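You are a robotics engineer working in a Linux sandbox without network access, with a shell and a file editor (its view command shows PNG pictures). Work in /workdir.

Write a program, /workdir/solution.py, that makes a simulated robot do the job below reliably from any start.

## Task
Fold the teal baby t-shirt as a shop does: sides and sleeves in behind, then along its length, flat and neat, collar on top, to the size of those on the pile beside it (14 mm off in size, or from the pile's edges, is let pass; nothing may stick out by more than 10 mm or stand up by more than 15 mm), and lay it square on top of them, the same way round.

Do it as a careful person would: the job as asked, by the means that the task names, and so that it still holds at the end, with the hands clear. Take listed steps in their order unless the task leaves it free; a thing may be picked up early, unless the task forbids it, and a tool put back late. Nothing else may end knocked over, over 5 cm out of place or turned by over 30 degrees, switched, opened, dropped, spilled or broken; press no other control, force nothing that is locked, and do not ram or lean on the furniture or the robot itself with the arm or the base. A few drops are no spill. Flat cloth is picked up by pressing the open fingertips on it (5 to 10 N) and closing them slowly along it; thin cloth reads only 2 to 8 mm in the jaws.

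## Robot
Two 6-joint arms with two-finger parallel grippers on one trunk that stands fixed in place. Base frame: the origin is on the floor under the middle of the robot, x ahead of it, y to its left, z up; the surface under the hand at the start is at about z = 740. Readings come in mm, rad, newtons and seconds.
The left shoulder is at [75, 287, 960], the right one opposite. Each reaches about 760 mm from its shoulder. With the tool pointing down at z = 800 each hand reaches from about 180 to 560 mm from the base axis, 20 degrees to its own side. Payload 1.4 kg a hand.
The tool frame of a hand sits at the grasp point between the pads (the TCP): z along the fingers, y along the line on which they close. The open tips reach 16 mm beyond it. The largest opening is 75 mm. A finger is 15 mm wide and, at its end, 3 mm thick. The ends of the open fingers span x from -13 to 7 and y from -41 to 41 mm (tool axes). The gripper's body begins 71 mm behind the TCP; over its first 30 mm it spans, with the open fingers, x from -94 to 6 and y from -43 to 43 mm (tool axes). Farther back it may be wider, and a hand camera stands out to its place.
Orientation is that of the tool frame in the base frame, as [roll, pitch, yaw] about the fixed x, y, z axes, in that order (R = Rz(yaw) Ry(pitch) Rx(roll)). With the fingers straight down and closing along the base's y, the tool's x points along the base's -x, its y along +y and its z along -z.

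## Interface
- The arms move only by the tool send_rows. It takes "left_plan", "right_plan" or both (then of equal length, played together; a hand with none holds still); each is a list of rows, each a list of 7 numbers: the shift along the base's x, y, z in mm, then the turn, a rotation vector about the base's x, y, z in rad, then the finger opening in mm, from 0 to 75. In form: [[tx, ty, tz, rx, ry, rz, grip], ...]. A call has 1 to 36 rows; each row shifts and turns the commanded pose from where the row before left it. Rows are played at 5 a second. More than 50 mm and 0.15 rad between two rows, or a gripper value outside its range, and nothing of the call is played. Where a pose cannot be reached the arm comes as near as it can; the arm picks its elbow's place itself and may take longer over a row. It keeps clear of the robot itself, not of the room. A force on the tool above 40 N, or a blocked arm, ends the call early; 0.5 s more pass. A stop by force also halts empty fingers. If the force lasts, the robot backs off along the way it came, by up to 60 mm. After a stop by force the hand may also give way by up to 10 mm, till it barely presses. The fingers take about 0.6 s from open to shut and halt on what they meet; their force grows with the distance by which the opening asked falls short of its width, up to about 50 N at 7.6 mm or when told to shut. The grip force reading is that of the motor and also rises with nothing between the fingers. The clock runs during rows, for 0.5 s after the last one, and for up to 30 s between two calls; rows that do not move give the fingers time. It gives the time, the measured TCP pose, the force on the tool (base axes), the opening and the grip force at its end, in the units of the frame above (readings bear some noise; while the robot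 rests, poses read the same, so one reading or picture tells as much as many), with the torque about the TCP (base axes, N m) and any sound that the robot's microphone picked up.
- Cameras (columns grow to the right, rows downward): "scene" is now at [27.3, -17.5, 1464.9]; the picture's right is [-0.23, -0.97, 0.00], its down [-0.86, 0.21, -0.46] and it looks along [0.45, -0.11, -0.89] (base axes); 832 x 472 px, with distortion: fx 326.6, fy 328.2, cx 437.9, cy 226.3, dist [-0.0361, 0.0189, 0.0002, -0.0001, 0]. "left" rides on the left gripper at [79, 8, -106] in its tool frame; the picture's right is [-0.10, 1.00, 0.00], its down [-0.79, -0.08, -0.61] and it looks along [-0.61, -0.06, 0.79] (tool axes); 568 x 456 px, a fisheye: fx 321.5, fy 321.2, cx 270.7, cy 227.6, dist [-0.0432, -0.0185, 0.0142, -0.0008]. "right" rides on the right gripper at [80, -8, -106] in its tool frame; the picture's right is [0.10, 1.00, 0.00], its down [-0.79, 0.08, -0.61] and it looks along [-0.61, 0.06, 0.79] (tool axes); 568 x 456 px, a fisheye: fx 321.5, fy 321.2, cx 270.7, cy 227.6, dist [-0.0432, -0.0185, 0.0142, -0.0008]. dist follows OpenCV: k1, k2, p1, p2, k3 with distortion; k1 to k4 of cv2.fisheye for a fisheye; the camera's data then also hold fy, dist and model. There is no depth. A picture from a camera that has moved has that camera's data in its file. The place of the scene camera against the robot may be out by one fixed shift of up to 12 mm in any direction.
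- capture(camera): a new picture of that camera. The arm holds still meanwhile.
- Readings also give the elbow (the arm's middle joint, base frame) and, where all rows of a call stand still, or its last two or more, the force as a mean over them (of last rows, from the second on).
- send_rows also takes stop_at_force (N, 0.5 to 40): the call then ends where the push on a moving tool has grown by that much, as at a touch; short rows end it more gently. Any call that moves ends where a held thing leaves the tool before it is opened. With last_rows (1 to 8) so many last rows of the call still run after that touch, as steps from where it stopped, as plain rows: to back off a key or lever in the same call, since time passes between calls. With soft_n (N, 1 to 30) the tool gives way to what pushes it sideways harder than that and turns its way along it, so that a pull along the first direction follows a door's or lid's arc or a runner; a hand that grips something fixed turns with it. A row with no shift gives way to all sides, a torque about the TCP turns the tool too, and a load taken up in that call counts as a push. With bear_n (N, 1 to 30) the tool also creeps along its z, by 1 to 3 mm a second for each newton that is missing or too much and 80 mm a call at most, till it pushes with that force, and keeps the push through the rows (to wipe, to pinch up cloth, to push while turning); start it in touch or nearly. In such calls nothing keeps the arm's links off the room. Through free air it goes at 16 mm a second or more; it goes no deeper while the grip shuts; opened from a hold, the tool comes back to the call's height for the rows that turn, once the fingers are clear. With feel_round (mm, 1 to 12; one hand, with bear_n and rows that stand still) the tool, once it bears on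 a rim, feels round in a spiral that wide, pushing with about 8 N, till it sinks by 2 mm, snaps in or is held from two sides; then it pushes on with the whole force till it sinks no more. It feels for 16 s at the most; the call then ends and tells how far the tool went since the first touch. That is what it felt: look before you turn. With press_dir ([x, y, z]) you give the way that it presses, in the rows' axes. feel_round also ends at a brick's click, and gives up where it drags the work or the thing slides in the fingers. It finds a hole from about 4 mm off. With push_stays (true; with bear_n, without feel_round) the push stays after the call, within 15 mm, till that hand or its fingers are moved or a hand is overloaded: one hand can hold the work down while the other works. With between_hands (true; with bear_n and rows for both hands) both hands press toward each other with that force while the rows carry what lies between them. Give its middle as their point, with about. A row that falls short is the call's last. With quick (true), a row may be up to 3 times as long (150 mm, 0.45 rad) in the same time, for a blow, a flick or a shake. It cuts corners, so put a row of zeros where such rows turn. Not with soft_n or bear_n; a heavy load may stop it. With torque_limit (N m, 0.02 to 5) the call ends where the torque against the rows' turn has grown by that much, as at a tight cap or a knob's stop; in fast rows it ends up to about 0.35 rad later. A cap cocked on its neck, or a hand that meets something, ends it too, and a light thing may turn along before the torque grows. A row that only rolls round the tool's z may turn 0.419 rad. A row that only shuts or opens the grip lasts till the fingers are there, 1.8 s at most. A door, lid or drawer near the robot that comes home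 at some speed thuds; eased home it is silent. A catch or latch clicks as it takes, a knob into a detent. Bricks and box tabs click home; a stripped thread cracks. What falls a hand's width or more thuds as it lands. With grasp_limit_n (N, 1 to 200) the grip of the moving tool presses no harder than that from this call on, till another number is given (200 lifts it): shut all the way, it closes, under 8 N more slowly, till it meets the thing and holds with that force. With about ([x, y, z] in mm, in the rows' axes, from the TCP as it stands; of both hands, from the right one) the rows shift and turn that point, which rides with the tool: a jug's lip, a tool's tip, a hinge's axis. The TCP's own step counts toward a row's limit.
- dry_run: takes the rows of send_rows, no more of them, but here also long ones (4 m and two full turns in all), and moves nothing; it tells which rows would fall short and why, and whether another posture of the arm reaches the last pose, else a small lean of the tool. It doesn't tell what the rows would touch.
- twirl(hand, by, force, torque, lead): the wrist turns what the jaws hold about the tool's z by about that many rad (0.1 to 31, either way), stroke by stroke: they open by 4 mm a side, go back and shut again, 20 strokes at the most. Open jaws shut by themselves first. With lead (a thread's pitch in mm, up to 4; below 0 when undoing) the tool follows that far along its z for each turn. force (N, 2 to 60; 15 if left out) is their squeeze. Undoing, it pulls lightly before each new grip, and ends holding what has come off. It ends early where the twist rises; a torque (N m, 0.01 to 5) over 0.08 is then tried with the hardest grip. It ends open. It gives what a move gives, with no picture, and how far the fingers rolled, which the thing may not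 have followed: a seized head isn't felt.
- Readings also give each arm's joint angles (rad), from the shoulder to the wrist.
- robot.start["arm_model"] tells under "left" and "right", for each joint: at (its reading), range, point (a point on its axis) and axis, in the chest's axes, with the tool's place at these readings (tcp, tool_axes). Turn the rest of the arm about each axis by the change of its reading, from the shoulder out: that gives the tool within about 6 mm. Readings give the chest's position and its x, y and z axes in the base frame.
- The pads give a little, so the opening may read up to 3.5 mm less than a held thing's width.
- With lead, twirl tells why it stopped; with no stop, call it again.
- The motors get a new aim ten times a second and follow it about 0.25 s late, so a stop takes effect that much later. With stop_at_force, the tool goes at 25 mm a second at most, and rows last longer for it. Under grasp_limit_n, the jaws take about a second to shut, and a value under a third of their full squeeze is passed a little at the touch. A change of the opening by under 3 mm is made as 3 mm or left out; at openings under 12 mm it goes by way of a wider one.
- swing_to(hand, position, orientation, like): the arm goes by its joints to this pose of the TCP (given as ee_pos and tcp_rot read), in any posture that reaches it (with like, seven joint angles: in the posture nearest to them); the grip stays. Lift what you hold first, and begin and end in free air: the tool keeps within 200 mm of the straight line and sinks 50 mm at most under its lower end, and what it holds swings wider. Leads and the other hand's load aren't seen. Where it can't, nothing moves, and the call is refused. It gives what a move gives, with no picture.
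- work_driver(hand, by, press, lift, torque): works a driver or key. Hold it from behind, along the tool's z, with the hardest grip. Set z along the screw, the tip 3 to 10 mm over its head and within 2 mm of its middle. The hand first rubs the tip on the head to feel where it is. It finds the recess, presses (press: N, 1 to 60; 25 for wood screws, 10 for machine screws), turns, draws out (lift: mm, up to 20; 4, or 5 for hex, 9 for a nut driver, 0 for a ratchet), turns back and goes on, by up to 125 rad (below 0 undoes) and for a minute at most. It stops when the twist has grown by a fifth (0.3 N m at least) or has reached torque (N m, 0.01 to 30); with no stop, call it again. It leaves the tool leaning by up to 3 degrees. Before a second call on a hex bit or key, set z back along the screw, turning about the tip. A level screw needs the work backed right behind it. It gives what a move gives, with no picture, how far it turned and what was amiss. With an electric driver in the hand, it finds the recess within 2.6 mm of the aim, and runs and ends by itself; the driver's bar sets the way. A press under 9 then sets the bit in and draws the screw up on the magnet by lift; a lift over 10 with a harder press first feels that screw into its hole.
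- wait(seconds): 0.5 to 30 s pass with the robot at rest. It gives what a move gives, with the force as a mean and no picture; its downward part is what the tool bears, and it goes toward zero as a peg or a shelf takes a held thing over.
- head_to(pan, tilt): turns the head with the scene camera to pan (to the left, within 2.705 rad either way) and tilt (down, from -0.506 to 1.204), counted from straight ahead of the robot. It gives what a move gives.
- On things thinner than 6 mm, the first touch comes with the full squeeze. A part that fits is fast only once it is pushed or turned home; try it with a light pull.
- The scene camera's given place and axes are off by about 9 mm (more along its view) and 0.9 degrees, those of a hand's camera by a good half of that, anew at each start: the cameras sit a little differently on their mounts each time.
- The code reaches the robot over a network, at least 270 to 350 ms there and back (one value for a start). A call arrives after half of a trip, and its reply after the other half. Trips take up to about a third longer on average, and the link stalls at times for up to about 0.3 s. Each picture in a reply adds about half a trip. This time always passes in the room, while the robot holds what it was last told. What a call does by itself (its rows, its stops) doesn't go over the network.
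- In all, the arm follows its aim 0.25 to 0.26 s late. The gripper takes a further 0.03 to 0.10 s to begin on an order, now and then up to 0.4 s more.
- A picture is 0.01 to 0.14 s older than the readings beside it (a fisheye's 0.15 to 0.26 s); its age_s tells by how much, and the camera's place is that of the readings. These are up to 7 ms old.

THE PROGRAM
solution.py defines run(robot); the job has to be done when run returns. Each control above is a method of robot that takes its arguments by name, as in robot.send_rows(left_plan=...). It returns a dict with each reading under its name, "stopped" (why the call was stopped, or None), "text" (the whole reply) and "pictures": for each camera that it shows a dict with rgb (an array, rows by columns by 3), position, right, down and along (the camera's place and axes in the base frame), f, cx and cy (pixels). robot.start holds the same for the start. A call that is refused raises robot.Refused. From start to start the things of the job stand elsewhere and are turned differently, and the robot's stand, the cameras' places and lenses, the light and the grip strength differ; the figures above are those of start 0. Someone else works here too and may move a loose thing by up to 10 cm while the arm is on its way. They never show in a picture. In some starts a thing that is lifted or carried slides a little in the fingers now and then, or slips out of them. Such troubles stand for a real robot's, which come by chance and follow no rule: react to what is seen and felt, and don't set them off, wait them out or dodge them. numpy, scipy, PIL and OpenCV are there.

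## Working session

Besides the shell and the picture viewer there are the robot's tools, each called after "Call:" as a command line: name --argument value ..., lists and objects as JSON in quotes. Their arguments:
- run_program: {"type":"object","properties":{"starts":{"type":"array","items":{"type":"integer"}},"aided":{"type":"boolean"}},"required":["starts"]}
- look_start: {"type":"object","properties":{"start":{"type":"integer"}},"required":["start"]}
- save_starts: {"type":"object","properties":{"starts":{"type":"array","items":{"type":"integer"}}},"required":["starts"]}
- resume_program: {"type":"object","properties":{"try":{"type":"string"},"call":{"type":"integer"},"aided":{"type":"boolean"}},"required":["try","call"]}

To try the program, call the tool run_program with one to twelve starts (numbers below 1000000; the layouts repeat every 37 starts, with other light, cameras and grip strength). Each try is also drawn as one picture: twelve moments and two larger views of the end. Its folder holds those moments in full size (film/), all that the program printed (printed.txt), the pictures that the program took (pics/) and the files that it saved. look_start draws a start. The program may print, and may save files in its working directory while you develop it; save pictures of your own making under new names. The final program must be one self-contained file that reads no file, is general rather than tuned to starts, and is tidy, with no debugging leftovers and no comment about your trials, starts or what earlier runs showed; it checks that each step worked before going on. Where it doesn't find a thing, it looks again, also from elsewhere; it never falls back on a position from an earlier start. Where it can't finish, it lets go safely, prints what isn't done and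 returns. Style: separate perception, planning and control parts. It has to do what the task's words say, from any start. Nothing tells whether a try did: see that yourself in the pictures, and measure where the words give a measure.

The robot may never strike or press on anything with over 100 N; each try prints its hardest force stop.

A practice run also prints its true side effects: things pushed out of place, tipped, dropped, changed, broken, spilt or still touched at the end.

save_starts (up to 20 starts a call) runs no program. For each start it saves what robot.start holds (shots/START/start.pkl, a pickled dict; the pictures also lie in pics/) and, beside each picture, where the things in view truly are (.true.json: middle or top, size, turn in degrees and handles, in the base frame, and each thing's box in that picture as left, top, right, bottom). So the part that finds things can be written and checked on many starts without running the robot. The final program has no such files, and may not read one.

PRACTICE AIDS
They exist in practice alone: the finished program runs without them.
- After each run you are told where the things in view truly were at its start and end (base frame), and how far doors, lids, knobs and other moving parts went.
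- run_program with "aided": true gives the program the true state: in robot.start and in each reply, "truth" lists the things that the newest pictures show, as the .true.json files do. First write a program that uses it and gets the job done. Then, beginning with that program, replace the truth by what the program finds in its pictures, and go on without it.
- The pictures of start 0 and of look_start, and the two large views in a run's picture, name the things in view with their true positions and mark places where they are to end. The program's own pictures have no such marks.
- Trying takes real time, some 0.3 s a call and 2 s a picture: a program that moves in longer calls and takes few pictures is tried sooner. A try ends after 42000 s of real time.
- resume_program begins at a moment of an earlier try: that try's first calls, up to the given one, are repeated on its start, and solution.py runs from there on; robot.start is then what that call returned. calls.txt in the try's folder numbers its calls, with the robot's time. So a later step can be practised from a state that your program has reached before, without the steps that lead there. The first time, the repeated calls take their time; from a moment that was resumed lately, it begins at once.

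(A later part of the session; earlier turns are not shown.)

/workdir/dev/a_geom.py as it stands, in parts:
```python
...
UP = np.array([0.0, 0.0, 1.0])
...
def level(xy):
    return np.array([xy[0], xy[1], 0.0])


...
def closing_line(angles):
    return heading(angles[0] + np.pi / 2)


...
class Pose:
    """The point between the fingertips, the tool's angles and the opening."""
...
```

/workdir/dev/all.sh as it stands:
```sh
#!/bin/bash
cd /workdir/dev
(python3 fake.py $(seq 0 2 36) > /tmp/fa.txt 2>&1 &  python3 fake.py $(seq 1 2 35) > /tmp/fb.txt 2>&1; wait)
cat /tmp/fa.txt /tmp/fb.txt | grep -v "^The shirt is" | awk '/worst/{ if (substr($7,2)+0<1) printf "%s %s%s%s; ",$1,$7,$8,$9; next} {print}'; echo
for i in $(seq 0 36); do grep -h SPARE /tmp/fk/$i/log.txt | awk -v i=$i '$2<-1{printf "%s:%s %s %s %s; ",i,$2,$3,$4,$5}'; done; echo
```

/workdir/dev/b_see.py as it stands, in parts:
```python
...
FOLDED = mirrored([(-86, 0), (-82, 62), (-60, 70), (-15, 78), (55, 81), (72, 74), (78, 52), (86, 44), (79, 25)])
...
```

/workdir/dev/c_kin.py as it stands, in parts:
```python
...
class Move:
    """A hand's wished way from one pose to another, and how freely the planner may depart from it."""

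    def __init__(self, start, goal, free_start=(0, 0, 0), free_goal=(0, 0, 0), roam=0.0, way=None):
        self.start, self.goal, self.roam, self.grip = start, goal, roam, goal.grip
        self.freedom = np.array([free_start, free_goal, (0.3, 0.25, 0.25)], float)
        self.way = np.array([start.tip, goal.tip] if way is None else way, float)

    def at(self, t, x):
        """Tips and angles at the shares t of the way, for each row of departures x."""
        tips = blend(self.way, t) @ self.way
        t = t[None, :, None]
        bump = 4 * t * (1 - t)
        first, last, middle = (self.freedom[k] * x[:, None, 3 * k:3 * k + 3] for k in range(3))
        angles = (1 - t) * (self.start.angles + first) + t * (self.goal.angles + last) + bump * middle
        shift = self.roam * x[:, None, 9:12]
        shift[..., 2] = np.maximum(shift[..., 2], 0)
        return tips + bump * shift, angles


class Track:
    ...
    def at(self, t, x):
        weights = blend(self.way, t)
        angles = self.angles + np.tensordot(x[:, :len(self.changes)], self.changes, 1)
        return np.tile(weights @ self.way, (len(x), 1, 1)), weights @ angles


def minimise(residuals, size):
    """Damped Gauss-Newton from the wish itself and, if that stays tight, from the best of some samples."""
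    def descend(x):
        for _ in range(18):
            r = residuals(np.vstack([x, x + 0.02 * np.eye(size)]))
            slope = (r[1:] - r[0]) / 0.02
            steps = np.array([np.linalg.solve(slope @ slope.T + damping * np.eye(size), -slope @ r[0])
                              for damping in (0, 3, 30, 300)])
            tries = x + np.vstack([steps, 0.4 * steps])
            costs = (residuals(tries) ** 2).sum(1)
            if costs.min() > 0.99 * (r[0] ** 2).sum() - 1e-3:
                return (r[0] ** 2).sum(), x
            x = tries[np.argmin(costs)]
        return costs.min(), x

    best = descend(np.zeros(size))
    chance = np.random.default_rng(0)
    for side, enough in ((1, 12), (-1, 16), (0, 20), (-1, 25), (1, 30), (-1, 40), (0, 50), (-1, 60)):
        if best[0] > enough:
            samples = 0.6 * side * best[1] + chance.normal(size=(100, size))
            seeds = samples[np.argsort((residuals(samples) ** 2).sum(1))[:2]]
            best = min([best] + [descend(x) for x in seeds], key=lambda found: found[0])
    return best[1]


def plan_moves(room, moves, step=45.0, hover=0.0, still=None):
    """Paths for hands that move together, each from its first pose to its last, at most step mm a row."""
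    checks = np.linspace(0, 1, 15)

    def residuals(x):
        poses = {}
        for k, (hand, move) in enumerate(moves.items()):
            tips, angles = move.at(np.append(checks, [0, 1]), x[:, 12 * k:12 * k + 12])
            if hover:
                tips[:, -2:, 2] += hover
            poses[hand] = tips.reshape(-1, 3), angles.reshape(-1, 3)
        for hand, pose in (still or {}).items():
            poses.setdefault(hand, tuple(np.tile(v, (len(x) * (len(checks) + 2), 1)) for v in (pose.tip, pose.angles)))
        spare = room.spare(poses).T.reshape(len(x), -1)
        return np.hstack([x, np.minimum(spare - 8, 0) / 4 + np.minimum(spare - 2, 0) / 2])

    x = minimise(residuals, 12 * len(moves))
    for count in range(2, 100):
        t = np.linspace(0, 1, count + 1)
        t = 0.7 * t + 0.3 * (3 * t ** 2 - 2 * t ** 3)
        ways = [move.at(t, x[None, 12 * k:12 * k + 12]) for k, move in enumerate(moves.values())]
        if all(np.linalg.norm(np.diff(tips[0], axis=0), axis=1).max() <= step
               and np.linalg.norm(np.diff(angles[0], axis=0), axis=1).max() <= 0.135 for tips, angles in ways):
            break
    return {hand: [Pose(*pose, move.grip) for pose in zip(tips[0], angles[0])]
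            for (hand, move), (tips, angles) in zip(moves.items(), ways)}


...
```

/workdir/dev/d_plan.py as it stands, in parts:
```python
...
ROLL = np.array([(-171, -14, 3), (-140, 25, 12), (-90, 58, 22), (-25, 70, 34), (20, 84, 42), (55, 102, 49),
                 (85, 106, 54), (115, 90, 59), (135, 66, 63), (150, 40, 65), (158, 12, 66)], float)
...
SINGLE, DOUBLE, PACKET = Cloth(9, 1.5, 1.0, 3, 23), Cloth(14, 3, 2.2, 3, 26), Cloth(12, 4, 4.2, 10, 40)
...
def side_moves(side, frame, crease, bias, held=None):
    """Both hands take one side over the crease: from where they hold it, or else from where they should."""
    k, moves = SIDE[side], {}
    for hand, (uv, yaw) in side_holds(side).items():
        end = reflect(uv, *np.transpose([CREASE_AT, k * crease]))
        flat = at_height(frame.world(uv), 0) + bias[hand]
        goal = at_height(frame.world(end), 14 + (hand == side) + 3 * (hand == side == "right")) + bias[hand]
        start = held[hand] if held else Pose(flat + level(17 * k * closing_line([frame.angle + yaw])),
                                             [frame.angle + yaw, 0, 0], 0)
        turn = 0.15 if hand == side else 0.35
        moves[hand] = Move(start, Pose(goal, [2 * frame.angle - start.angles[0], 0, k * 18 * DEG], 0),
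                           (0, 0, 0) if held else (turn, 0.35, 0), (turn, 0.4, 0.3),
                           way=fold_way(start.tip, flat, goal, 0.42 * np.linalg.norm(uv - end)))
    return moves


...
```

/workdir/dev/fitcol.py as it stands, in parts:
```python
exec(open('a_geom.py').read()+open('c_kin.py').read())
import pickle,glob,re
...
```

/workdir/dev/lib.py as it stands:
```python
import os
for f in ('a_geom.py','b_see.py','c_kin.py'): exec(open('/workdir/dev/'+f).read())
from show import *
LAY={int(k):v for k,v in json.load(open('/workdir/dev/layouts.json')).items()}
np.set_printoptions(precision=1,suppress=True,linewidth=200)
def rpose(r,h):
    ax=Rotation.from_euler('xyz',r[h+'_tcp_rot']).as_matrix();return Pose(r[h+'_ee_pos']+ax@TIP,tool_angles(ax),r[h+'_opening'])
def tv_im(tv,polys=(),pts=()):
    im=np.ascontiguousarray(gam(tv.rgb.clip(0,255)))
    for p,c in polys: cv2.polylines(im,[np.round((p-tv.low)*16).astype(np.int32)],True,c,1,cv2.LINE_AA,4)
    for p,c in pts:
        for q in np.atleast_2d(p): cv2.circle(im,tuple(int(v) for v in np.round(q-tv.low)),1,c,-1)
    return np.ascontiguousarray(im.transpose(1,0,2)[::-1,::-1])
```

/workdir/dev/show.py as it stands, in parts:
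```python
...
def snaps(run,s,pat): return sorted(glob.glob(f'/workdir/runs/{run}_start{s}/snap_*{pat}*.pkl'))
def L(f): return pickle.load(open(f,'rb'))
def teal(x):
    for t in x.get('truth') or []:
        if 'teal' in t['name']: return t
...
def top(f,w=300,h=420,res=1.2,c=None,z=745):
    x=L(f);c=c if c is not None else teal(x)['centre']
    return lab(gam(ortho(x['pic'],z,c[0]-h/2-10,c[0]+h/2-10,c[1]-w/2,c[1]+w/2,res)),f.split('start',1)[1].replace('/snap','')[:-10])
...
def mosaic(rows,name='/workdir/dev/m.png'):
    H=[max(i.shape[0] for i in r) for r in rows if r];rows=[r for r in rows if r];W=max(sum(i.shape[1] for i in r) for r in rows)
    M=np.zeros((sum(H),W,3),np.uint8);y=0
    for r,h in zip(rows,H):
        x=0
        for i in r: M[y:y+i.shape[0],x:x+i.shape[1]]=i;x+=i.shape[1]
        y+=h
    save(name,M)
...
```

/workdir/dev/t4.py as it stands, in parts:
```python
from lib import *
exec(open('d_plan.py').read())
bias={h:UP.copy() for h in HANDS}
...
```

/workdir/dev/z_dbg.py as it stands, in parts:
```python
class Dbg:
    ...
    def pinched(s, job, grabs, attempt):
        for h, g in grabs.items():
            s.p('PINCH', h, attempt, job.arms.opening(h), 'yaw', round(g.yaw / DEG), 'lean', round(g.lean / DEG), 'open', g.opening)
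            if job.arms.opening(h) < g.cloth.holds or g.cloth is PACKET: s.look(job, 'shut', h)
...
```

```bash
cd /workdir/dev; python3 - <<'E'
s=open('c_kin.py').read()
s=s.replace('''    """A hand's wished way from one pose to another, and how freely the planner may depart from it."""

    def __init__(self, start, goal, free_start=(0, 0, 0), free_goal=(0, 0, 0), roam=0.0, way=None):
        self.start, self.goal, self.roam, self.grip = start, goal, roam, goal.grip
''','''    """A hand's wished way from one pose to another, and how freely the planner may depart from it.
    sweep: how far along its closing line the hand stands from the start before it has pinched."""

    def __init__(self, start, goal, free_start=(0, 0, 0), free_goal=(0, 0, 0), roam=0.0, way=None, sweep=0.0):
        self.start, self.goal, self.roam, self.sweep, self.grip = start, goal, roam, sweep, goal.grip
''')
s=s.replace('''        return tips + bump * shift, angles
''','''        yaw = angles[..., :1]
        return tips + bump * shift + self.sweep * (t == 0) * (np.cos(yaw) * [0, 1, 0] - np.sin(yaw) * [1, 0, 0]), angles
''')
s=s.replace("((1, 12), (-1, 16), (0, 20), (-1, 25), (1, 30), (-1, 40), (0, 50), (-1, 60))","((1, 12), (-1, 16), (0, 20), (-1, 30), (1, 40), (-1, 50))")
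open('c_kin.py','w').write(s)
s=open('d_plan.py').read()
s=s.replace('''        start = held[hand] if held else Pose(flat + level(17 * k * closing_line([frame.angle + yaw])),
                                             [frame.angle + yaw, 0, 0], 0)
''','''        start = held[hand] if held else Pose(flat, [frame.angle + yaw, 0, 0], 0)
''')
s=s.replace('''(turn, 0.4, 0.3),
                           way=''','''(turn, 0.4, 0.3), sweep=0 if held else 17 * k,
                           way=''')
open('d_plan.py','w').write(s)
E
./mk.sh a_geom.py b_see.py c_kin.py d_plan.py e_ctl.py z_dbg.py j_job.py; ./all.sh
```

```text
built
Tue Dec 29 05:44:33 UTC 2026
0 (0,'lReach',123,; 4 (0,'HH',56,; 6 (-4,'rFurn',2,; 14 (-1,'HH',58,; 16 (-3,'lReach',121,; 18 (-4,'rFurn',2,; 22 (-2,'lBody',127,; 34 (0,'lReach',106,; 1 (-5,'lBody',122,; 9 (-6,'HH',47,; 11 (-4,'HH',47,; 15 (-1,'lReach',107,; 17 (-4,'HH',47,; 19 (-3,'lBody',110,; Not done: patting the shirt flat and square (it lies on the pile, but is 14 mm off the pile's size or edges).
23 (-4,'lReach',121,; 29 (-2,'HH',37,; 
9:-6 HH 0/19 pinched; 16:-3 lReach 0/6 laid; 17:-4 HH 0/15 pinched; 23:-4 lReach 0/6 laid; 29:-2 HH 15/17 locate; 35:-2 lBody 0/14 pinched; 
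```

```bash
cd /workdir/dev; python3 - <<'E'
s=open('c_kin.py').read()
s=s.replace("self.sweep * (t == 0) *","self.sweep * (t < 0) *")
s=s.replace("    checks = np.linspace(0, 1, 15)\n","    checks = np.append(np.linspace(0, 1, 15), [-1e-3, -1e-3, 1])\n")
s=s.replace("move.at(np.append(checks, [0, 1]), x[","move.at(checks, x[")
s=s.replace("(len(x) * (len(checks) + 2), 1)","(len(x) * len(checks), 1)")
s=s.replace('''    """Paths for hands that move together, each from its first pose to its last, at most step mm a row."""''','''    """Paths for hands that move together, each from its first pose to its last, at most step mm a row.
    There is also room to hover that high over both ends. still: the poses of the hands that stay."""''')
open('c_kin.py','w').write(s)
E
./mk.sh a_geom.py b_see.py c_kin.py d_plan.py e_ctl.py z_dbg.py j_job.py; ./all.sh
```

```text
built
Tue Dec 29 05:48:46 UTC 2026
6 (-4,'rFurn',2,; 8 (0,'rFurn',59,; 10 (-6,'HH',37,; 14 (-1,'lReach',107,; 16 (-5,'lReach',119,; 18 (-5,'lBody',109,; 22 (-5,'HH',59,; 32 (-1,'HH',55,; 34 (0,'lReach',106,; 1 (-4,'lBody',120,; 3 (-1,'HH',37,; 9 (0,'HH',56,; 15 (-1,'lReach',108,; 19 (-4,'lBody',108,; 
10:-6 HH 15/17 locate; 16:-5 lReach 0/6 laid; 22:-5 HH 1/16 held; 
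```

Call:
run_program --starts '[1,11,31,8,9,16,12,5,23,0,35,25]' --aided true

```text
start 1: the program ran to its end; ended at 244 s after 118 calls; force stops 0; side effects: none; picture: runs/020_start1/film.png
truly, at the start (base frame, mm): teal baby t-shirt middle [377.0, 37.0, 742.0], its own corners (two of the hem, then the upper outer ends) [[196.0, -100.0, 742.0], [193.0, 169.0, 745.0], [462.0, 247.0, 743.0], [467.0, -171.0, 743.0]], the middle of its top edge [537.0, 39.0, 742.0], 100% lying open; folded yellow baby t-shirt middle [379.0, 389.0, 770.0], turned -116.0 degrees; folded white baby t-shirt middle [377.0, 391.0, 750.0], turned -118.0 degrees; larder left door middle [348.0, -425.0, 998.0], turned to 0.0 degrees (shut 0.0, open 98.0)
truly, at the end (base frame, mm): teal baby t-shirt middle [365.0, 397.0, 791.0], its own corners (two of the hem, then the upper outer ends) [[452.0, 414.0, 785.0], [431.0, 326.0, 788.0], [398.0, 410.0, 792.0], [374.0, 367.0, 785.0]], the middle of its top edge [444.0, 359.0, 783.0], 31% lying open; larder left door middle [348.0, -425.0, 998.0], turned to 0.0 degrees (shut 0.0, open 98.0); folded yellow baby t-shirt middle [379.0, 389.0, 770.0], turned -116.0 degrees; folded white baby t-shirt middle [377.0, 391.0, 750.0], turned -118.0 degrees
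truly, parts that move: larder left door turns from 0 (shut) to 98 (open) degrees: 0 at the start, 0 to 0 on the way, 0 at the end
Not done: patting the shirt flat and square (it lies on the pile, but is 22 mm off the pile's size or edges).

start 11: the program ran to its end; ended at 89 s after 42 calls; force stops 0; side effects: none; picture: runs/020_start11/film.png
truly, at the start (base frame, mm): teal baby t-shirt middle [364.0, -22.0, 742.0], its own corners (two of the hem, then the upper outer ends) [[175.0, -148.0, 742.0], [188.0, 121.0, 745.0], [461.0, 182.0, 743.0], [441.0, -235.0, 743.0]], the middle of its top edge [524.0, -30.0, 742.0], 100% lying open; folded yellow baby t-shirt middle [304.0, 364.0, 770.0], turned -104.0 degrees; folded white baby t-shirt middle [301.0, 360.0, 750.0], turned -107.0 degrees; larder left door middle [298.0, -475.0, 998.0], turned to 0.0 degrees (shut 0.0, open 98.0)
truly, at the end (base frame, mm): teal baby t-shirt middle [339.0, -73.0, 745.0], its own corners (two of the hem, then the upper outer ends) [[160.0, -169.0, 742.0], [176.0, -13.0, 763.0], [416.0, -97.0, 761.0], [440.0, -217.0, 748.0]], the middle of its top edge [498.0, -65.0, 742.0], 71% lying open; folded yellow baby t-shirt middle [304.0, 364.0, 770.0], turned -104.0 degrees; folded white baby t-shirt middle [301.0, 360.0, 750.0], turned -107.0 degrees; larder left door middle [298.0, -475.0, 998.0], turned to 0.0 degrees (shut 0.0, open 98.0)
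truly, parts that move: larder left door turns from 0 (shut) to 98 (open) degrees: 0 at the start, 0 to 0 on the way, 0 at the end
Not done: folding in the right side, folding the shirt along its length, laying the shirt on the pile, patting the shirt flat and square (the shirt does not lie as it should).

start 31: the program ran to its end; ended at 226 s after 112 calls; force stops 0; side effects: none; picture: runs/020_start31/film.png
truly, at the start (base frame, mm): teal baby t-shirt middle [395.0, -51.0, 742.0], its own corners (two of the hem, then the upper outer ends) [[227.0, -203.0, 742.0], [200.0, 64.0, 745.0], [460.0, 166.0, 743.0], [503.0, -250.0, 743.0]], the middle of its top edge [555.0, -34.0, 742.0], 100% lying open; folded yellow baby t-shirt middle [426.0, 323.0, 770.0], turned -94.0 degrees; folded white baby t-shirt middle [422.0, 323.0, 750.0], turned -96.0 degrees; larder left door middle [348.0, -525.0, 998.0], turned to 0.0 degrees (shut 0.0, open 98.0)
truly, at the end (base frame, mm): teal baby t-shirt middle [431.0, 315.0, 787.0], its own corners (two of the hem, then the upper outer ends) [[492.0, 398.0, 781.0], [494.0, 271.0, 788.0], [475.0, 273.0, 802.0], [431.0, 242.0, 778.0]], the middle of its top edge [485.0, 239.0, 758.0], 33% lying open; folded yellow baby t-shirt middle [425.0, 327.0, 770.0], turned -95.0 degrees; folded white baby t-shirt middle [422.0, 323.0, 750.0], turned -96.0 degrees; larder left door middle [348.0, -525.0, 998.0], turned to 0.0 degrees (shut 0.0, open 98.0)
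truly, parts that move: larder left door turns from 0 (shut) to 98 (open) degrees: 0 at the start, 0 to 0 on the way, 0 at the end
Not done: patting the shirt flat and square (it lies on the pile, but is 74 mm off the pile's size or edges).

start 8: the program ran to its end; ended at 237 s after 118 calls; force stops 0; side effects: none; picture: runs/020_start8/film.png
truly, at the start (base frame, mm): teal baby t-shirt middle [411.0, 52.0, 742.0], its own corners (two of the hem, then the upper outer ends) [[229.0, -84.0, 742.0], [228.0, 185.0, 745.0], [497.0, 261.0, 743.0], [499.0, -157.0, 743.0]], the middle of its top edge [571.0, 53.0, 742.0], 100% lying open; folded yellow baby t-shirt middle [362.0, 410.0, 770.0], turned -87.0 degrees; folded white baby t-shirt middle [359.0, 414.0, 750.0], turned -90.0 degrees; larder left door middle [348.0, -425.0, 998.0], turned to 0.0 degrees (shut 0.0, open 98.0)
truly, at the end (base frame, mm): teal baby t-shirt middle [325.0, 420.0, 787.0], its own corners (two of the hem, then the upper outer ends) [[413.0, 493.0, 792.0], [426.0, 346.0, 797.0], [351.0, 438.0, 791.0], [324.0, 380.0, 785.0]], the middle of its top edge [406.0, 423.0, 787.0], 30% lying open; folded yellow baby t-shirt middle [362.0, 410.0, 770.0], turned -87.0 degrees; larder left door middle [348.0, -425.0, 998.0], turned to 0.0 degrees (shut 0.0, open 98.0); folded white baby t-shirt middle [359.0, 414.0, 750.0], turned -90.0 degrees
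truly, parts that move: larder left door turns from 0 (shut) to 98 (open) degrees: 0 at the start, 0 to 0 on the way, 0 at the end
Not done: patting the shirt flat and square (it lies on the pile, but is 25 mm off the pile's size or edges).

start 9: the program ran to its end; ended at 40 s after 22 calls; force stops 0; side effects: none; picture: runs/020_start9/film.png
truly, at the start (base frame, mm): teal baby t-shirt middle [362.0, 3.0, 742.0], its own corners (two of the hem, then the upper outer ends) [[191.0, -146.0, 742.0], [169.0, 122.0, 745.0], [432.0, 219.0, 743.0], [466.0, -198.0, 743.0]], the middle of its top edge [522.0, 17.0, 742.0], 100% lying open; folded yellow baby t-shirt middle [413.0, 352.0, 770.0], turned -62.0 degrees; folded white baby t-shirt middle [407.0, 356.0, 750.0], turned -64.0 degrees; larder left door middle [298.0, -475.0, 998.0], turned to -0.0 degrees (shut 0.0, open 98.0)
truly, at the end (base frame, mm): teal baby t-shirt middle [362.0, 3.0, 742.0], its own corners (two of the hem, then the upper outer ends) [[191.0, -146.0, 742.0], [169.0, 122.0, 745.0], [432.0, 219.0, 743.0], [466.0, -198.0, 743.0]], the middle of its top edge [522.0, 17.0, 742.0], 100% lying open; larder left door middle [298.0, -475.0, 998.0], turned to -0.0 degrees (shut 0.0, open 98.0); folded yellow baby t-shirt middle [413.0, 352.0, 770.0], turned -62.0 degrees; folded white baby t-shirt middle [407.0, 356.0, 750.0], turned -64.0 degrees
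truly, parts that move: larder left door turns from 0 (shut) to 98 (open) degrees: -0 at the start, -0 to -0 on the way, -0 at the end
Not done: folding in the left side, folding in the right side, folding the shirt along its length, laying the shirt on the pile, patting the shirt flat and square (a hand was stopped on its way).

start 16: the program ran to its end; ended at 228 s after 114 calls; force stops 0; side effects: none; picture: runs/020_start16/film.png
truly, at the start (base frame, mm): teal baby t-shirt middle [465.0, 84.0, 742.0], its own corners (two of the hem, then the upper outer ends) [[291.0, -61.0, 742.0], [275.0, 208.0, 745.0], [540.0, 298.0, 743.0], [565.0, -120.0, 743.0]], the middle of its top edge [625.0, 94.0, 742.0], 100% lying open; larder left door middle [398.0, -375.0, 998.0], turned to 0.0 degrees (shut 0.0, open 98.0); folded yellow baby t-shirt middle [492.0, 455.0, 770.0], turned -109.0 degrees; folded white baby t-shirt middle [489.0, 453.0, 750.0], turned -112.0 degrees
truly, at the end (base frame, mm): teal baby t-shirt middle [489.0, 447.0, 791.0], its own corners (two of the hem, then the upper outer ends) [[575.0, 458.0, 786.0], [551.0, 365.0, 788.0], [520.0, 455.0, 793.0], [505.0, 435.0, 787.0]], the middle of its top edge [570.0, 419.0, 785.0], 30% lying open; larder left door middle [398.0, -375.0, 998.0], turned to 0.0 degrees (shut 0.0, open 98.0); folded yellow baby t-shirt middle [495.0, 460.0, 770.0], turned -108.0 degrees; folded white baby t-shirt middle [489.0, 453.0, 750.0], turned -112.0 degrees
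truly, parts that move: larder left door turns from 0 (shut) to 98 (open) degrees: 0 at the start, 0 to 0 on the way, 0 at the end
Not done: patting the shirt flat and square (it lies on the pile, but is 36 mm off the pile's size or edges).

start 12: the program ran to its end; ended at 276 s after 143 calls; force stops 0; side effects: none; picture: runs/020_start12/film.png
truly, at the start (base frame, mm): teal baby t-shirt middle [466.0, 46.0, 742.0], its own corners (two of the hem, then the upper outer ends) [[294.0, -102.0, 742.0], [274.0, 167.0, 745.0], [537.0, 261.0, 743.0], [569.0, -156.0, 743.0]], the middle of its top edge [626.0, 58.0, 742.0], 100% lying open; folded yellow baby t-shirt middle [349.0, 367.0, 770.0], turned -68.0 degrees; folded white baby t-shirt middle [345.0, 374.0, 750.0], turned -70.0 degrees; larder left door middle [348.0, -425.0, 998.0], turned to 0.0 degrees (shut 0.0, open 98.0)
truly, at the end (base frame, mm): teal baby t-shirt middle [330.0, 352.0, 786.0], its own corners (two of the hem, then the upper outer ends) [[388.0, 435.0, 794.0], [429.0, 312.0, 765.0], [362.0, 370.0, 790.0], [357.0, 368.0, 785.0]], the middle of its top edge [406.0, 389.0, 792.0], 32% lying open; folded yellow baby t-shirt middle [344.0, 379.0, 770.0], turned -70.0 degrees; larder left door middle [348.0, -425.0, 998.0], turned to 0.0 degrees (shut 0.0, open 98.0); folded white baby t-shirt middle [344.0, 375.0, 750.0], turned -70.0 degrees
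truly, parts that move: larder left door turns from 0 (shut) to 98 (open) degrees: 0 at the start, 0 to 0 on the way, 0 at the end
Not done: patting the shirt flat and square (it lies on the pile, but is 32 mm off the pile's size or edges).

start 5: the program ran to its end; ended at 329 s after 169 calls; force stops 0; side effects: none; picture: runs/020_start5/film.png
truly, at the start (base frame, mm): teal baby t-shirt middle [533.0, 102.0, 742.0], its own corners (two of the hem, then the upper outer ends) [[343.0, -22.0, 742.0], [359.0, 246.0, 745.0], [632.0, 305.0, 743.0], [608.0, -112.0, 743.0]], the middle of its top edge [693.0, 92.0, 742.0], 100% lying open; larder left door middle [448.0, -375.0, 998.0], turned to 0.0 degrees (shut 0.0, open 98.0); folded yellow baby t-shirt middle [511.0, 472.0, 770.0], turned -78.0 degrees; folded white baby t-shirt middle [508.0, 480.0, 750.0], turned -80.0 degrees
truly, at the end (base frame, mm): teal baby t-shirt middle [499.0, 449.0, 782.0], its own corners (two of the hem, then the upper outer ends) [[487.0, 503.0, 786.0], [574.0, 404.0, 755.0], [548.0, 425.0, 791.0], [509.0, 398.0, 769.0]], the middle of its top edge [586.0, 392.0, 757.0], 32% lying open; larder left door middle [448.0, -375.0, 998.0], turned to 0.0 degrees (shut 0.0, open 98.0); folded yellow baby t-shirt middle [505.0, 500.0, 770.0], turned -86.0 degrees; folded white baby t-shirt middle [505.0, 487.0, 750.0], turned -84.0 degrees
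truly, parts that move: larder left door turns from 0 (shut) to 98 (open) degrees: 0 at the start, 0 to 0 on the way, 0 at the end
Not done: patting the shirt flat and square (it lies on the pile, but is 59 mm off the pile's size or edges).

start 23: the program ran to its end; ended at 199 s after 100 calls; force stops 0; side effects: none; picture: runs/020_start23/film.png
truly, at the start (base frame, mm): teal baby t-shirt middle [533.0, 48.0, 742.0], its own corners (two of the hem, then the upper outer ends) [[340.0, -72.0, 742.0], [362.0, 197.0, 745.0], [637.0, 249.0, 743.0], [603.0, -168.0, 743.0]], the middle of its top edge [693.0, 35.0, 742.0], 100% lying open; folded yellow baby t-shirt middle [439.0, 404.0, 770.0], turned -100.0 degrees; folded white baby t-shirt middle [436.0, 400.0, 750.0], turned -102.0 degrees; larder left door middle [448.0, -425.0, 998.0], turned to 0.0 degrees (shut 0.0, open 98.0)
truly, at the end (base frame, mm): teal baby t-shirt middle [428.0, 432.0, 790.0], its own corners (two of the hem, then the upper outer ends) [[514.0, 469.0, 789.0], [491.0, 332.0, 787.0], [446.0, 447.0, 792.0], [452.0, 409.0, 785.0]], the middle of its top edge [511.0, 406.0, 789.0], 31% lying open; folded yellow baby t-shirt middle [440.0, 412.0, 770.0], turned -103.0 degrees; folded white baby t-shirt middle [436.0, 400.0, 750.0], turned -102.0 degrees; larder left door middle [448.0, -425.0, 998.0], turned to 0.0 degrees (shut 0.0, open 98.0)
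truly, parts that move: larder left door turns from 0 (shut) to 98 (open) degrees: 0 at the start, 0 to 0 on the way, 0 at the end
Not done: patting the shirt flat and square (it lies on the pile, but is 39 mm off the pile's size or edges).

start 0: the program ran to its end; ended at 200 s after 102 calls; force stops 0; side effects: none; picture: runs/020_start0/film.png
truly, at the start (base frame, mm): teal baby t-shirt middle [453.0, -36.0, 742.0], its own corners (two of the hem, then the upper outer ends) [[268.0, -168.0, 742.0], [273.0, 101.0, 745.0], [544.0, 171.0, 743.0], [537.0, -247.0, 743.0]], the middle of its top edge [613.0, -39.0, 742.0], 100% lying open; larder left door middle [398.0, -525.0, 998.0], turned to 0.0 degrees (shut 0.0, open 98.0); folded yellow baby t-shirt middle [490.0, 307.0, 770.0], turned -97.0 degrees; folded white baby t-shirt middle [487.0, 304.0, 750.0], turned -100.0 degrees
truly, at the end (base frame, mm): teal baby t-shirt middle [472.0, 321.0, 790.0], its own corners (two of the hem, then the upper outer ends) [[543.0, 361.0, 782.0], [560.0, 230.0, 796.0], [500.0, 328.0, 790.0], [493.0, 297.0, 785.0]], the middle of its top edge [550.0, 308.0, 795.0], 31% lying open; folded yellow baby t-shirt middle [489.0, 309.0, 770.0], turned -99.0 degrees; folded white baby t-shirt middle [487.0, 304.0, 750.0], turned -100.0 degrees; larder left door middle [398.0, -525.0, 998.0], turned to 0.0 degrees (shut 0.0, open 98.0)
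truly, parts that move: larder left door turns from 0 (shut) to 98 (open) degrees: 0 at the start, 0 to 0 on the way, 0 at the end
Not done: patting the shirt flat and square (it lies on the pile, but is 27 mm off the pile's size or edges).

start 35: the program ran to its end; ended at 235 s after 111 calls; force stops 0; side effects: none; picture: runs/020_start35/film.png
truly, at the start (base frame, mm): teal baby t-shirt middle [361.0, -45.0, 742.0], its own corners (two of the hem, then the upper outer ends) [[175.0, -175.0, 742.0], [182.0, 94.0, 745.0], [454.0, 161.0, 743.0], [442.0, -257.0, 743.0]], the middle of its top edge [521.0, -50.0, 742.0], 100% lying open; folded yellow baby t-shirt middle [311.0, 286.0, 770.0], turned -114.0 degrees; folded white baby t-shirt middle [308.0, 286.0, 750.0], turned -116.0 degrees; larder left door middle [298.0, -525.0, 998.0], turned to 0.0 degrees (shut 0.0, open 98.0)
truly, at the end (base frame, mm): teal baby t-shirt middle [324.0, 288.0, 789.0], its own corners (two of the hem, then the upper outer ends) [[426.0, 328.0, 782.0], [396.0, 235.0, 783.0], [353.0, 292.0, 790.0], [343.0, 256.0, 788.0]], the middle of its top edge [401.0, 263.0, 786.0], 31% lying open; folded yellow baby t-shirt middle [311.0, 286.0, 770.0], turned -114.0 degrees; folded white baby t-shirt middle [308.0, 286.0, 750.0], turned -116.0 degrees; larder left door middle [298.0, -525.0, 998.0], turned to 0.0 degrees (shut 0.0, open 98.0)
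truly, parts that move: larder left door turns from 0 (shut) to 98 (open) degrees: 0 at the start, 0 to 0 on the way, 0 at the end
Not done: patting the shirt flat and square (it lies on the pile, but is 27 mm off the pile's size or edges).

start 25: the program ran to its end; ended at 217 s after 113 calls; force stops 0; side effects: none; picture: runs/020_start25/film.png
truly, at the start (base frame, mm): teal baby t-shirt middle [511.0, -9.0, 742.0], its own corners (two of the hem, then the upper outer ends) [[327.0, -142.0, 742.0], [330.0, 127.0, 745.0], [601.0, 199.0, 743.0], [596.0, -219.0, 743.0]], the middle of its top edge [671.0, -11.0, 742.0], 100% lying open; folded yellow baby t-shirt middle [399.0, 333.0, 770.0], turned -70.0 degrees; folded white baby t-shirt middle [395.0, 340.0, 750.0], turned -73.0 degrees; larder left door middle [398.0, -475.0, 998.0], turned to 0.0 degrees (shut 0.0, open 98.0)
truly, at the end (base frame, mm): teal baby t-shirt middle [356.0, 311.0, 786.0], its own corners (two of the hem, then the upper outer ends) [[433.0, 368.0, 794.0], [431.0, 282.0, 793.0], [389.0, 332.0, 788.0], [373.0, 299.0, 785.0]], the middle of its top edge [437.0, 335.0, 789.0], 29% lying open; folded yellow baby t-shirt middle [394.0, 344.0, 770.0], turned -77.0 degrees; folded white baby t-shirt middle [395.0, 341.0, 750.0], turned -73.0 degrees; larder left door middle [398.0, -475.0, 998.0], turned to 0.0 degrees (shut 0.0, open 98.0)
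truly, parts that move: larder left door turns from 0 (shut) to 98 (open) degrees: 0 at the start, 0 to 0 on the way, 0 at the end
Not done: patting the shirt flat and square (it lies on the pile, but is 44 mm off the pile's size or edges).
```

```bash
cd /workdir/dev; cat > lg.sh <<'E'
#!/bin/bash
# lg.sh RUN START [pattern]
grep -E "${3:-HELD|FOLDED|PINCH|PACKET|PILE|SHOVED|ROLL|LAID|RESULT|FINAL|AGAIN|GIVE UP|STOP|REACH|Error}" /workdir/runs/$1_start$2/log.txt | sed -E 's/^ +//; s/\. /  /g; s/ +/ /g' | cut -c1-${W:-150}
E
for s in 9 11; do echo == $s; ./lg.sh 020 $s; done; cat ../runs/020_start9/log.txt | cut -c1-220 | tail -22
```

```text
== 9
REACH ["right hand out of reach, approached as far as the arm can: row 8 (row 8: the arm would meet the robot's body; short by 39.0 mm and 0.052 rad)"
AGAIN a hand was stopped on its way
REACH ["right hand out of reach, approached as far as the arm can: row 8 (row 8: the arm would meet the robot's body; short by 40.0 mm and 0.052 rad)"
AGAIN a hand was stopped on its way
REACH ["right hand out of reach, approached as far as the arm can: row 9 (row 9: the arm would meet the robot's body; short by 5.0 mm and 0.0 rad)"]
AGAIN a hand was stopped on its way
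GIVE UP a hand was stopped on its way
== 11
PINCH left 0 2.5 yaw 16 lean -1 open 26.0
PINCH right 0 3.0 yaw 19 lean -7 open 30.0
HELD left wish [77 80.] excess [-9.2 -6.3] [2.3, 2.9]
FOLDED left [69.8 73.8] max 74.8
PINCH right 0 1.5 yaw -19 lean 37 open 26.0
PINCH left 0 2.7 yaw 43 lean -26 open 42.0
REACH ["left hand out of reach, approached as far as the arm can: row 7 (row 7: the arm would meet the robot's body; short by 6.0 mm and 0.087 rad)"]
CARRY STOPPED 7 21
AGAIN the cloth slipped out of the fingers
GIVE UP the shirt does not lie as it should
   REACH ["right hand out of reach, approached as far as the arm can: row 8 (row 8: the arm would meet the robot's body; short by 39.0 mm and 0.052 rad)"]
AGAIN a hand was stopped on its way
 t18.0 w54 n4 |l tip [382 252 833] err [ 0.8 0.2 -2.4] r[ 0 -0 -0] F [ 0 -0 -2] op 25.8 |r tip [175  8 865] err [ 0.9 0.2 -1.5] r[-0 0 -0] F [-0 0 -0] op 30.0 
 t19.6 w58 n4 |l tip [381 253 879] err [-0.4 1.2 -1.4] r[ 0 -0 0] F [-0 -0 -2] op 25.8 |r tip [175  7 908] err [ 0.9 -0.3 -3.5] r[-0 0 0] F [-0 -0 -2] op 30.0 
 t22.0 w65 n8 |l tip [265 422 964] err [ 0.2 2.3 -1.3] r[-0 -0 1] F [ 0 0 -2] op 39.9 |r tip [ 207 -237 974] err [ 2.2 -1.9 -1.3] r[-0 -0 -0] F [0 1 0] op 39.9 
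   TRUE locate [[362, 3, 742], 749, [522, 17, 742]] pile [413, 352, 28]
locate [-0.3  0.1] 4.6 100
 t25.5 w76 n14 |l tip [381 255 830] err [-22.6 49.8 65.9] r[2 1 4] F [-5 1 1] op 25.8 |r tip [177  3 860] err [ -6 -118.6  95.6] r[ 0 -11 -7] F [-2 -2 1] op 30.0 
   REACH ["right hand out of reach, approached as far as the arm can: row 8 (row 8: the arm would meet the robot's body; short by 40.0 mm and 0.052 rad)"]
AGAIN a hand was stopped on its way
 t26.9 w79 n4 |l tip [384 254 834] err [ 2.3 -0.8 -1.7] r[ 0 -0 -0] F [ 0 -0 -2] op 25.8 |r tip [177  3 863] err [ 0.1 0.1 -2.5] r[ 0 0 -0] F [ 1 4 -1] op 30.0 
 t28.4 w83 n4 |l tip [383 255 877] err [ 1.5 0.4 -3.4] r[ 0 -0 0] F [ 0 -1 -2] op 25.8 |r tip [177  4 906] err [ 0.4 1.4 -4.3] r[0 0 0] F [-1 -1 -2] op 30.0 
 t30.7 w90 n8 |l tip [267 421 963] err [ 1.7 0.6 -2.4] r[-0 -0 1] F [-0 -0 -3] op 39.9 |r tip [ 206 -235 974] err [ 1.3 -0.2 -1.3] r[ 0 0 -0] F [1 1 1] op 39.9 
   TRUE locate [[362, 3, 742], 749, [522, 17, 742]] pile [413, 352, 28]
locate [-0.3 -0. ] 4.6 100
 t34.3 w101 n14 |l tip [392 233 814] err [-11.8 28  49.9] r[2 1 2] F [-4 1 -1] op 25.8 |r tip [180 66 822] err [ -2 -55.7 58.2] r[ 1 -6 -3] F [-2 -5 1] op 30.0 
   REACH ["right hand out of reach, approached as far as the arm can: row 9 (row 9: the arm would meet the robot's body; short by 5.0 mm and 0.0 rad)"]
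AGAIN a hand was stopped on its way
GIVE UP a hand was stopped on its way
 t35.8 w105 n4 |l tip [392 233 818] err [ 0.9 0.5 -2.3] r[ 0 -0 -0] F [ 0 -0 -2] op 25.8 |r tip [181 67 827] err [ 0.5 0.8 -1.4] r[-0 0 0] F [-0 -3 -1] op 30.0 
 t37.2 w109 n4 |l tip [392 233 862] err [ 0  0.7 -3.3] r[ 0 -0 -0] F [-0 -1 -3] op 25.8 |r tip [178 67 870] err [-1.9 0.9 -3 ] r[-0 0 0] F [ 1 1 -2] op 30.0 
 t40.0 w117 n10 |l tip [266 421 962] err [ 1  0.8 -2.5] r[ 0 -0 1] F [-0 -0 -1] op 39.9 |r tip [ 205 -234 973] err [-0.1 1.3 -2.3] r[ 0 0 -0] F [ 0 0 -2] op 39.9 
```

```bash
cd /workdir/dev; for s in 1 31 8 16 12 5 23 0 35 25; do echo == $s; ./lg.sh 020 $s "PACKET|PILE|SHOVED|ROLL|LAID|FINAL|AGAIN|GIVE UP|STOP|REACH|Error" | sed 's/array//g; s/PACKET \[[^]]*\]/PK/' | tr '\n' ';'; echo; done
```

```text
== 1
PK -0.7 [171.5 166.7];PK -0.6 [171.6 166.6];PILE [376.6 384 ] -26.8 packet at [ 230.7 -286.6] 26.2;SHOVED [19.4 -2.7] -0.1;SHOVED [12 -2.8] -0.3;PK -29.1 [176.3 175.3];PILE [376.4 383.8] -26.9 packet at [ 9.9 -190.5] -2.2;SHOVED [2.9 1.4] -0.9;PK -28.4 [176.1 174 ];PILE [376.5 383.9] -27.0 packet at [ 2.5 -193.9] -1.3;ROLL [([-24., 6., 0.]), ([ 1., 30., -29.]), ([ 4., 35., -48.])];LAID 9.4 0.3 -7.0 shift [-19.6 0 ];LAID -1.2 6.3 0.5 shift [1.6 0 ];PK -25.8 [178.9 185.1];PK -20.4 [175.4 185.1];FINAL [-5.2 -0.4] 6.6 [175.4 185.1] off 22.1;GIVE UP it lies on the pile, but is 22 mm off the pile's size or edges;
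== 31
PK 2.3 [176.5 168.6];PK 2.3 [176.4 168.6];PILE [422.5 328.2] -4.4 packet at [ 54.6 -376.9] 6.6;SHOVED [ -1.6 -15.8] 1.9;SHOVED [ -2.4 -10.4] 0.1;PK -2.4 [177.8 173 ];PILE [422.2 327.4] -4.3 packet at [ -0.6 -198.9] 2.0;ROLL [([ 2., 18., 0.]), ([ -1., 19., -38.]), ([ -2., 25., -63.])];LAID 35.9 -14.1 -25.9 shift [-20 14.1];LAID -9.9 -6.7 18.9 shift [20 6.7];REACH ['left hand out of reach, approached as far as the arm can: row 2 (row 2: joint 4 at its end (1 is at the shoulder); short by 10.0 mm and 0.017 ;REACH ['left hand out of reach, approached as far as the arm can: row 2 (row 2: joint 4 at its end (1 is at the shoulder); short by 16.0 mm and 0.017 ;PK -30.0 [198.1 237.7];PK -28.8 [197 237.];FINAL [ 24.6 -11.1] -24.5 [197 237.] off 74.0;GIVE UP it lies on the pile, but is 74 mm off the pile's size or edges;
== 8
PK 2.4 [179.5 167 ];PK 2.3 [179.6 166.8];PILE [353.8 411 ] 2.5 packet at [ 79.5 -372.7] -0.2;SHOVED [ 3.6 -1.2] 1.1;SHOVED [ 3.2 -1.1] 0.9;PK 3.3 [176 169.8];PILE [353.7 410.6] 2.4 packet at [ -1.3 -189.5] 0.9;ROLL [([ 1., 26., 0.]), ([ 1., 26., -39.]), ([ 2., 26., -63.])];LAID -1.7 7.7 -12.4 shift [-20 0.];LAID -11.1 13.1 -7.1 shift [-9.6 0 ];PK 1.5 [175.5 177 ];PK 2.9 [179.3 171.7];FINAL [-24.1 5.6] 0.5 [179.3 171.7] off 25.0;GIVE UP it lies on the pile, but is 25 mm off the pile's size or edges;
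== 16
PK 4.3 [173.9 166.7];PK 4.3 [173.9 166.8];PILE [491.3 453.6] -20.8 packet at [ 93.4 -365.4] 25.2;SHOVED [ 4.6 -15.7] 0.3;SHOVED [-1.8 -5.4] -0.3;PK -21.4 [177 169.1];PILE [491.4 453.7] -20.8 packet at [ -2.4 -193.4] -0.5;ROLL [([-4., 43., 0.]), ([ 3., 47., -36.]), ([ 10., 52., -60.])];LAID 21.6 -21.6 -9.6 shift [-20 21.6];REACH ['left hand out of reach, approached as far as the arm can: row 6 (row 6: joint 4 at its end (1 is at the shoulder); short by 23.0 mm and 0.017 ;REACH ['left hand out of reach, approached as far as the arm can: row 2 (row 2: joint 4 at its end (1 is at the shoulder); short by 7.0 mm and 0.0 rad;REACH ['left hand out of reach, approached as far as the arm can: row 2 (row 2: joint 4 at its end (1 is at the shoulder); short by 5.0 mm and 0.0 rad;PK -20.6 [171.5 202.8];PK -21.0 [174.1 199 ];FINAL [11 -6.4] -0.2 [174.1 199 ] off 36.0;GIVE UP it lies on the pile, but is 36 mm off the pile's size or edges;
== 12
AGAIN the fingers get no hold of the cloth;PK 7.1 [173.9 179.6];PK 7.0 [173.9 179.8];PILE [347.3 364 ] 22.8 packet at [ -26.4 -331.8] -15.8;SHOVED [-7.1 -9 ] 1.0;SHOVED [-4.7 -3.5] 0.3;PK 24.6 [175.3 183 ];PILE [347.2 363.9] 22.9 packet at [ -4.2 -198.7] 1.7;ROLL [([2., 2., 0.]), ([ -0., 2., -40.]), ([ -0., 2., -66.])];LAID -11.7 -0.1 -5.5 shift [-6 0.1];LAID -13.3 -0.8 -4.4 shift [-2.8 0.8];PK 18.4 [178.1 194.8];PK 18.4 [180.6 194.5];FINAL [-14.2 -0.9] -4.4 [180.6 194.5] off 31.5;GIVE UP it lies on the pile, but is 32 mm off the pile's size or edges;
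== 5
PK -3.0 [171.7 168.5];PK -2.6 [171.6 168.7];PILE [513.5 475.5] 11.3 packet at [-117.2 -326.4] -14.0;SHOVED [-5.3 -6.4] -0.5;SHOVED [-2.6 -2.1] -0.5;PK 11.6 [181.6 169.8];PILE [513.3 475.4] 11.2 packet at [ 1.2 -192.4] 0.4;ROLL [([ 2., 32., 0.]), ([ -0., 32., -40.]), ([ -1., 36., -65.])];AGAIN the fingers get no hold of the cloth;PK 18.4 [182.2 168.3];PILE [513.5 475.2] 11.2 packet at [ 9.1 -176.9] 7.3;SHOVED [4.8 2.1] 1.0;SHOVED [ 2.3 -0.9] -0.7;PK 9.4 [182.4 169.4];PILE [513.5 475.3] 11.4 packet at [ -1.2 -192 ] -2.0;ROLL [([-2., 26., 0.]), ([ 0., 28., -39.]), ([ 0., 34., -63.])];AGAIN the fingers get no hold of the cloth;PK 15.0 [181.9 170.6];PILE [513.5 475 ] 11.4 packet at [ 4.2 -171 ] 3.7;SHOVED [2.7 5 ] 0.9;PK 10.2 [182 169.1];PILE [513.5 475.4] 11.6 packet at [ 0.6 -187.7] -1.4;ROLL [([-1., 25., 0.]), ([ 1., 26., -36.]), ([ 5., 29., -63.])];LAID 14.4 -43.9 -27.3 shift [-20 30.];LAID 4.5 -17.8 -24.9 shift [-20 17.8];REACH ['left hand out of reach, approached as far as the arm can: row 1 (row 1: joint 4 at its end (1 is at the shoulder); short by 9.0 mm and 0.017 r;PK -14.0 [193.6 221.5];PK -13.7 [193.9 222.4];FINAL [ -3.7 -13.8] -25.3 [193.9 222.4] off 59.4;GIVE UP it lies on the pile, but is 59 mm off the pile's size or edges;
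== 23
PK -5.8 [174.1 172.9];PK -5.8 [174.2 172.9];PILE [432.2 410 ] -10.2 packet at [ 73.9 -346.4] 4.5;SHOVED [ 4.6 -4.9] 0.2;SHOVED [ 4.6 -4.7] 0.1;PK -11.7 [177.4 180.7];PILE [432 409.9] -10.4 packet at [ 2 -192.2] -1.3;ROLL [([-4., 16., 0.]), ([ -2., 23., -27.]), ([ -6., 34., -44.])];LAID 5.5 26.3 -5.0 shift [-13.3 0 ];LAID -4.2 29.8 3.0 shift [8.5 0 ];PK -15.1 [175.2 193.5];PK -13.6 [180 182.8];FINAL [-4.4 25.6] -3.2 [180 182.8] off 39.1;GIVE UP it lies on the pile, but is 39 mm off the pile's size or edges;
== 0
PK -1.7 [172.8 170.2];PK -1.6 [172.7 170.4];PILE [485 308.1] -7.1 packet at [ 5.8 -346.3] 5.4;SHOVED [ -5 -14.9] 1.1;SHOVED [-3.9 -7.3] -0.7;PK -9.5 [176.9 171 ];PILE [484.9 308.1] -7.1 packet at [ -3.7 -198.5] -2.3;ROLL [([-2., 29., 0.]), ([ -4., 34., -42.]), ([-16., 47., -69.])];LAID -0.6 12.9 -2.9 shift [-5.8 0 ];LAID -5.3 12.0 0.9 shift [4.5 0 ];REACH ['left hand out of reach, approached as far as the arm can: row 2 (row 2: joint 4 at its end (1 is at the shoulder); short by 8.0 mm and 0.0 rad;REACH ['left hand out of reach, approached as far as the arm can: row 3 (row 3: joint 4 at its end (1 is at the shoulder); short by 8.0 mm and 0.017 r;PK -4.0 [175.8 191.1];PK -1.4 [174.8 189.8];FINAL [-11.7 5.8] 5.8 [174.8 189.8] off 26.8;GIVE UP it lies on the pile, but is 27 mm off the pile's size or edges;
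== 35
PK -5.8 [172.1 175.7];PK -5.8 [172.2 175.7];PILE [301.2 284.2] -24.1 packet at [ 266.9 -249.7] 18.3;SHOVED [ 4.1 -11.9] 2.9;SHOVED [-0.2 -7.6] -0.6;PK -21.4 [167.8 176.6];PILE [301.2 284.3] -24.1 packet at [ 6.1 -202.4] 2.7;SHOVED [ 0.8 -2.7] 1.1;PK -0.7 [142.8 209.4];PILE [301.2 284.3] -24.3 packet at [ 21.1 -183.9] 23.6;ROLL [([11., -1., 0.]), ([ 1., 13., -32.]), ([ 5., 15., -54.])];LAID -2.4 -1.4 24.3 shift [20 1.4];LAID 9.4 5.5 14.3 shift [20 0.];PK -15.8 [167.9 189.9];PK -14.6 [169.6 189.7];FINAL [17.7 2.4] 9.8 [169.6 189.7] off 26.7;GIVE UP it lies on the pile, but is 27 mm off the pile's size or edges;
== 25
PK -5.0 [172.4 176 ];PK -5.3 [172.4 175.9];PILE [402.3 326.7] 19.9 packet at [ -70.7 -347.5] -25.2;SHOVED [ -3.1 -13 ] -1.3;SHOVED [ 0.5 -4.7] -0.2;PK 20.5 [173 176.8];PILE [402.2 326.7] 19.8 packet at [ -1.5 -197.5] 0.6;ROLL [([1., 0., 0.]), ([ 0., 0., -40.]), ([ 0., 0., -66.])];LAID -0.8 -14.4 -22.3 shift [-20 14.4];LAID -16.2 -0.6 -14.6 shift [-20 0.6];PK 11.3 [180.2 187.5];PK 12.7 [182.5 188.1];FINAL [-37.8 -6.4] -7.1 [182.5 188.1] off 44.2;GIVE UP it lies on the pile, but is 44 mm off the pile's size or edges;
```

```bash
cd /workdir/dev; ls ../runs/020_start8/ | tr '\n' ' '; cat > t.py <<'E'
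from lib import *
run=sys.argv[1]
rows=[]
for s in sys.argv[2:]:
    P=LAY[int(s)%37]['pile']
    fs=snaps(run,s,'pile_scene')[-1:]+snaps(run,s,'laid_scene')[:2]+snaps(run,s,'packet_scene')[-2:]
    r=[]
    for f in fs:
        st='pile_s' in f
        c=teal(L(f))['centre'][:2] if st else P
        r.append(top(f,280,280,1.0,c=(c[0]+10,c[1]),z=750 if st else 790))
    rows.append(r)
mosaic(rows)
E
python3 t.py 020 8 0 25 31
```

```text
calls.txt film film.png log.txt pics printed.txt snap_01_start_scene.pkl snap_02_hover_left.pkl snap_03_hover_scene.pkl snap_04_locate_scene.pkl snap_05_hover_left.pkl snap_06_hover_right.pkl snap_07_pinched_scene.pkl snap_08_held_scene.pkl snap_09_folded_scene.pkl snap_10_locate_scene.pkl snap_11_hover_right.pkl snap_12_hover_left.pkl snap_13_hover_scene.pkl snap_14_shut_right.pkl snap_15_shut_right.pkl snap_16_pinched_scene.pkl snap_17_held_scene.pkl snap_18_folded_scene.pkl snap_19_locate_scene.pkl snap_20_locate_scene.pkl snap_21_hover_left.pkl snap_22_hover_right.pkl snap_23_drawn_scene.pkl snap_24_hemheld_scene.pkl snap_25_packet_scene.pkl snap_26_pile_scene.pkl snap_27_packet_scene.pkl snap_28_shoved_scene.pkl snap_29_shoved_scene.pkl snap_30_pile_scene.pkl snap_31_packet_scene.pkl snap_32_hover_left.pkl snap_33_shut_left.pkl snap_34_shut_left.pkl snap_35_laid_scene.pkl snap_36_laid_scene.pkl snap_37_packet_scene.pkl snap_38_pat_scene.pkl snap_39_pat_scene.pkl snap_40_pat_scene.pkl snap_41_pat_scene.pkl snap_42_packet_scene.pkl snap_43_side_right.pkl solution.py 
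```

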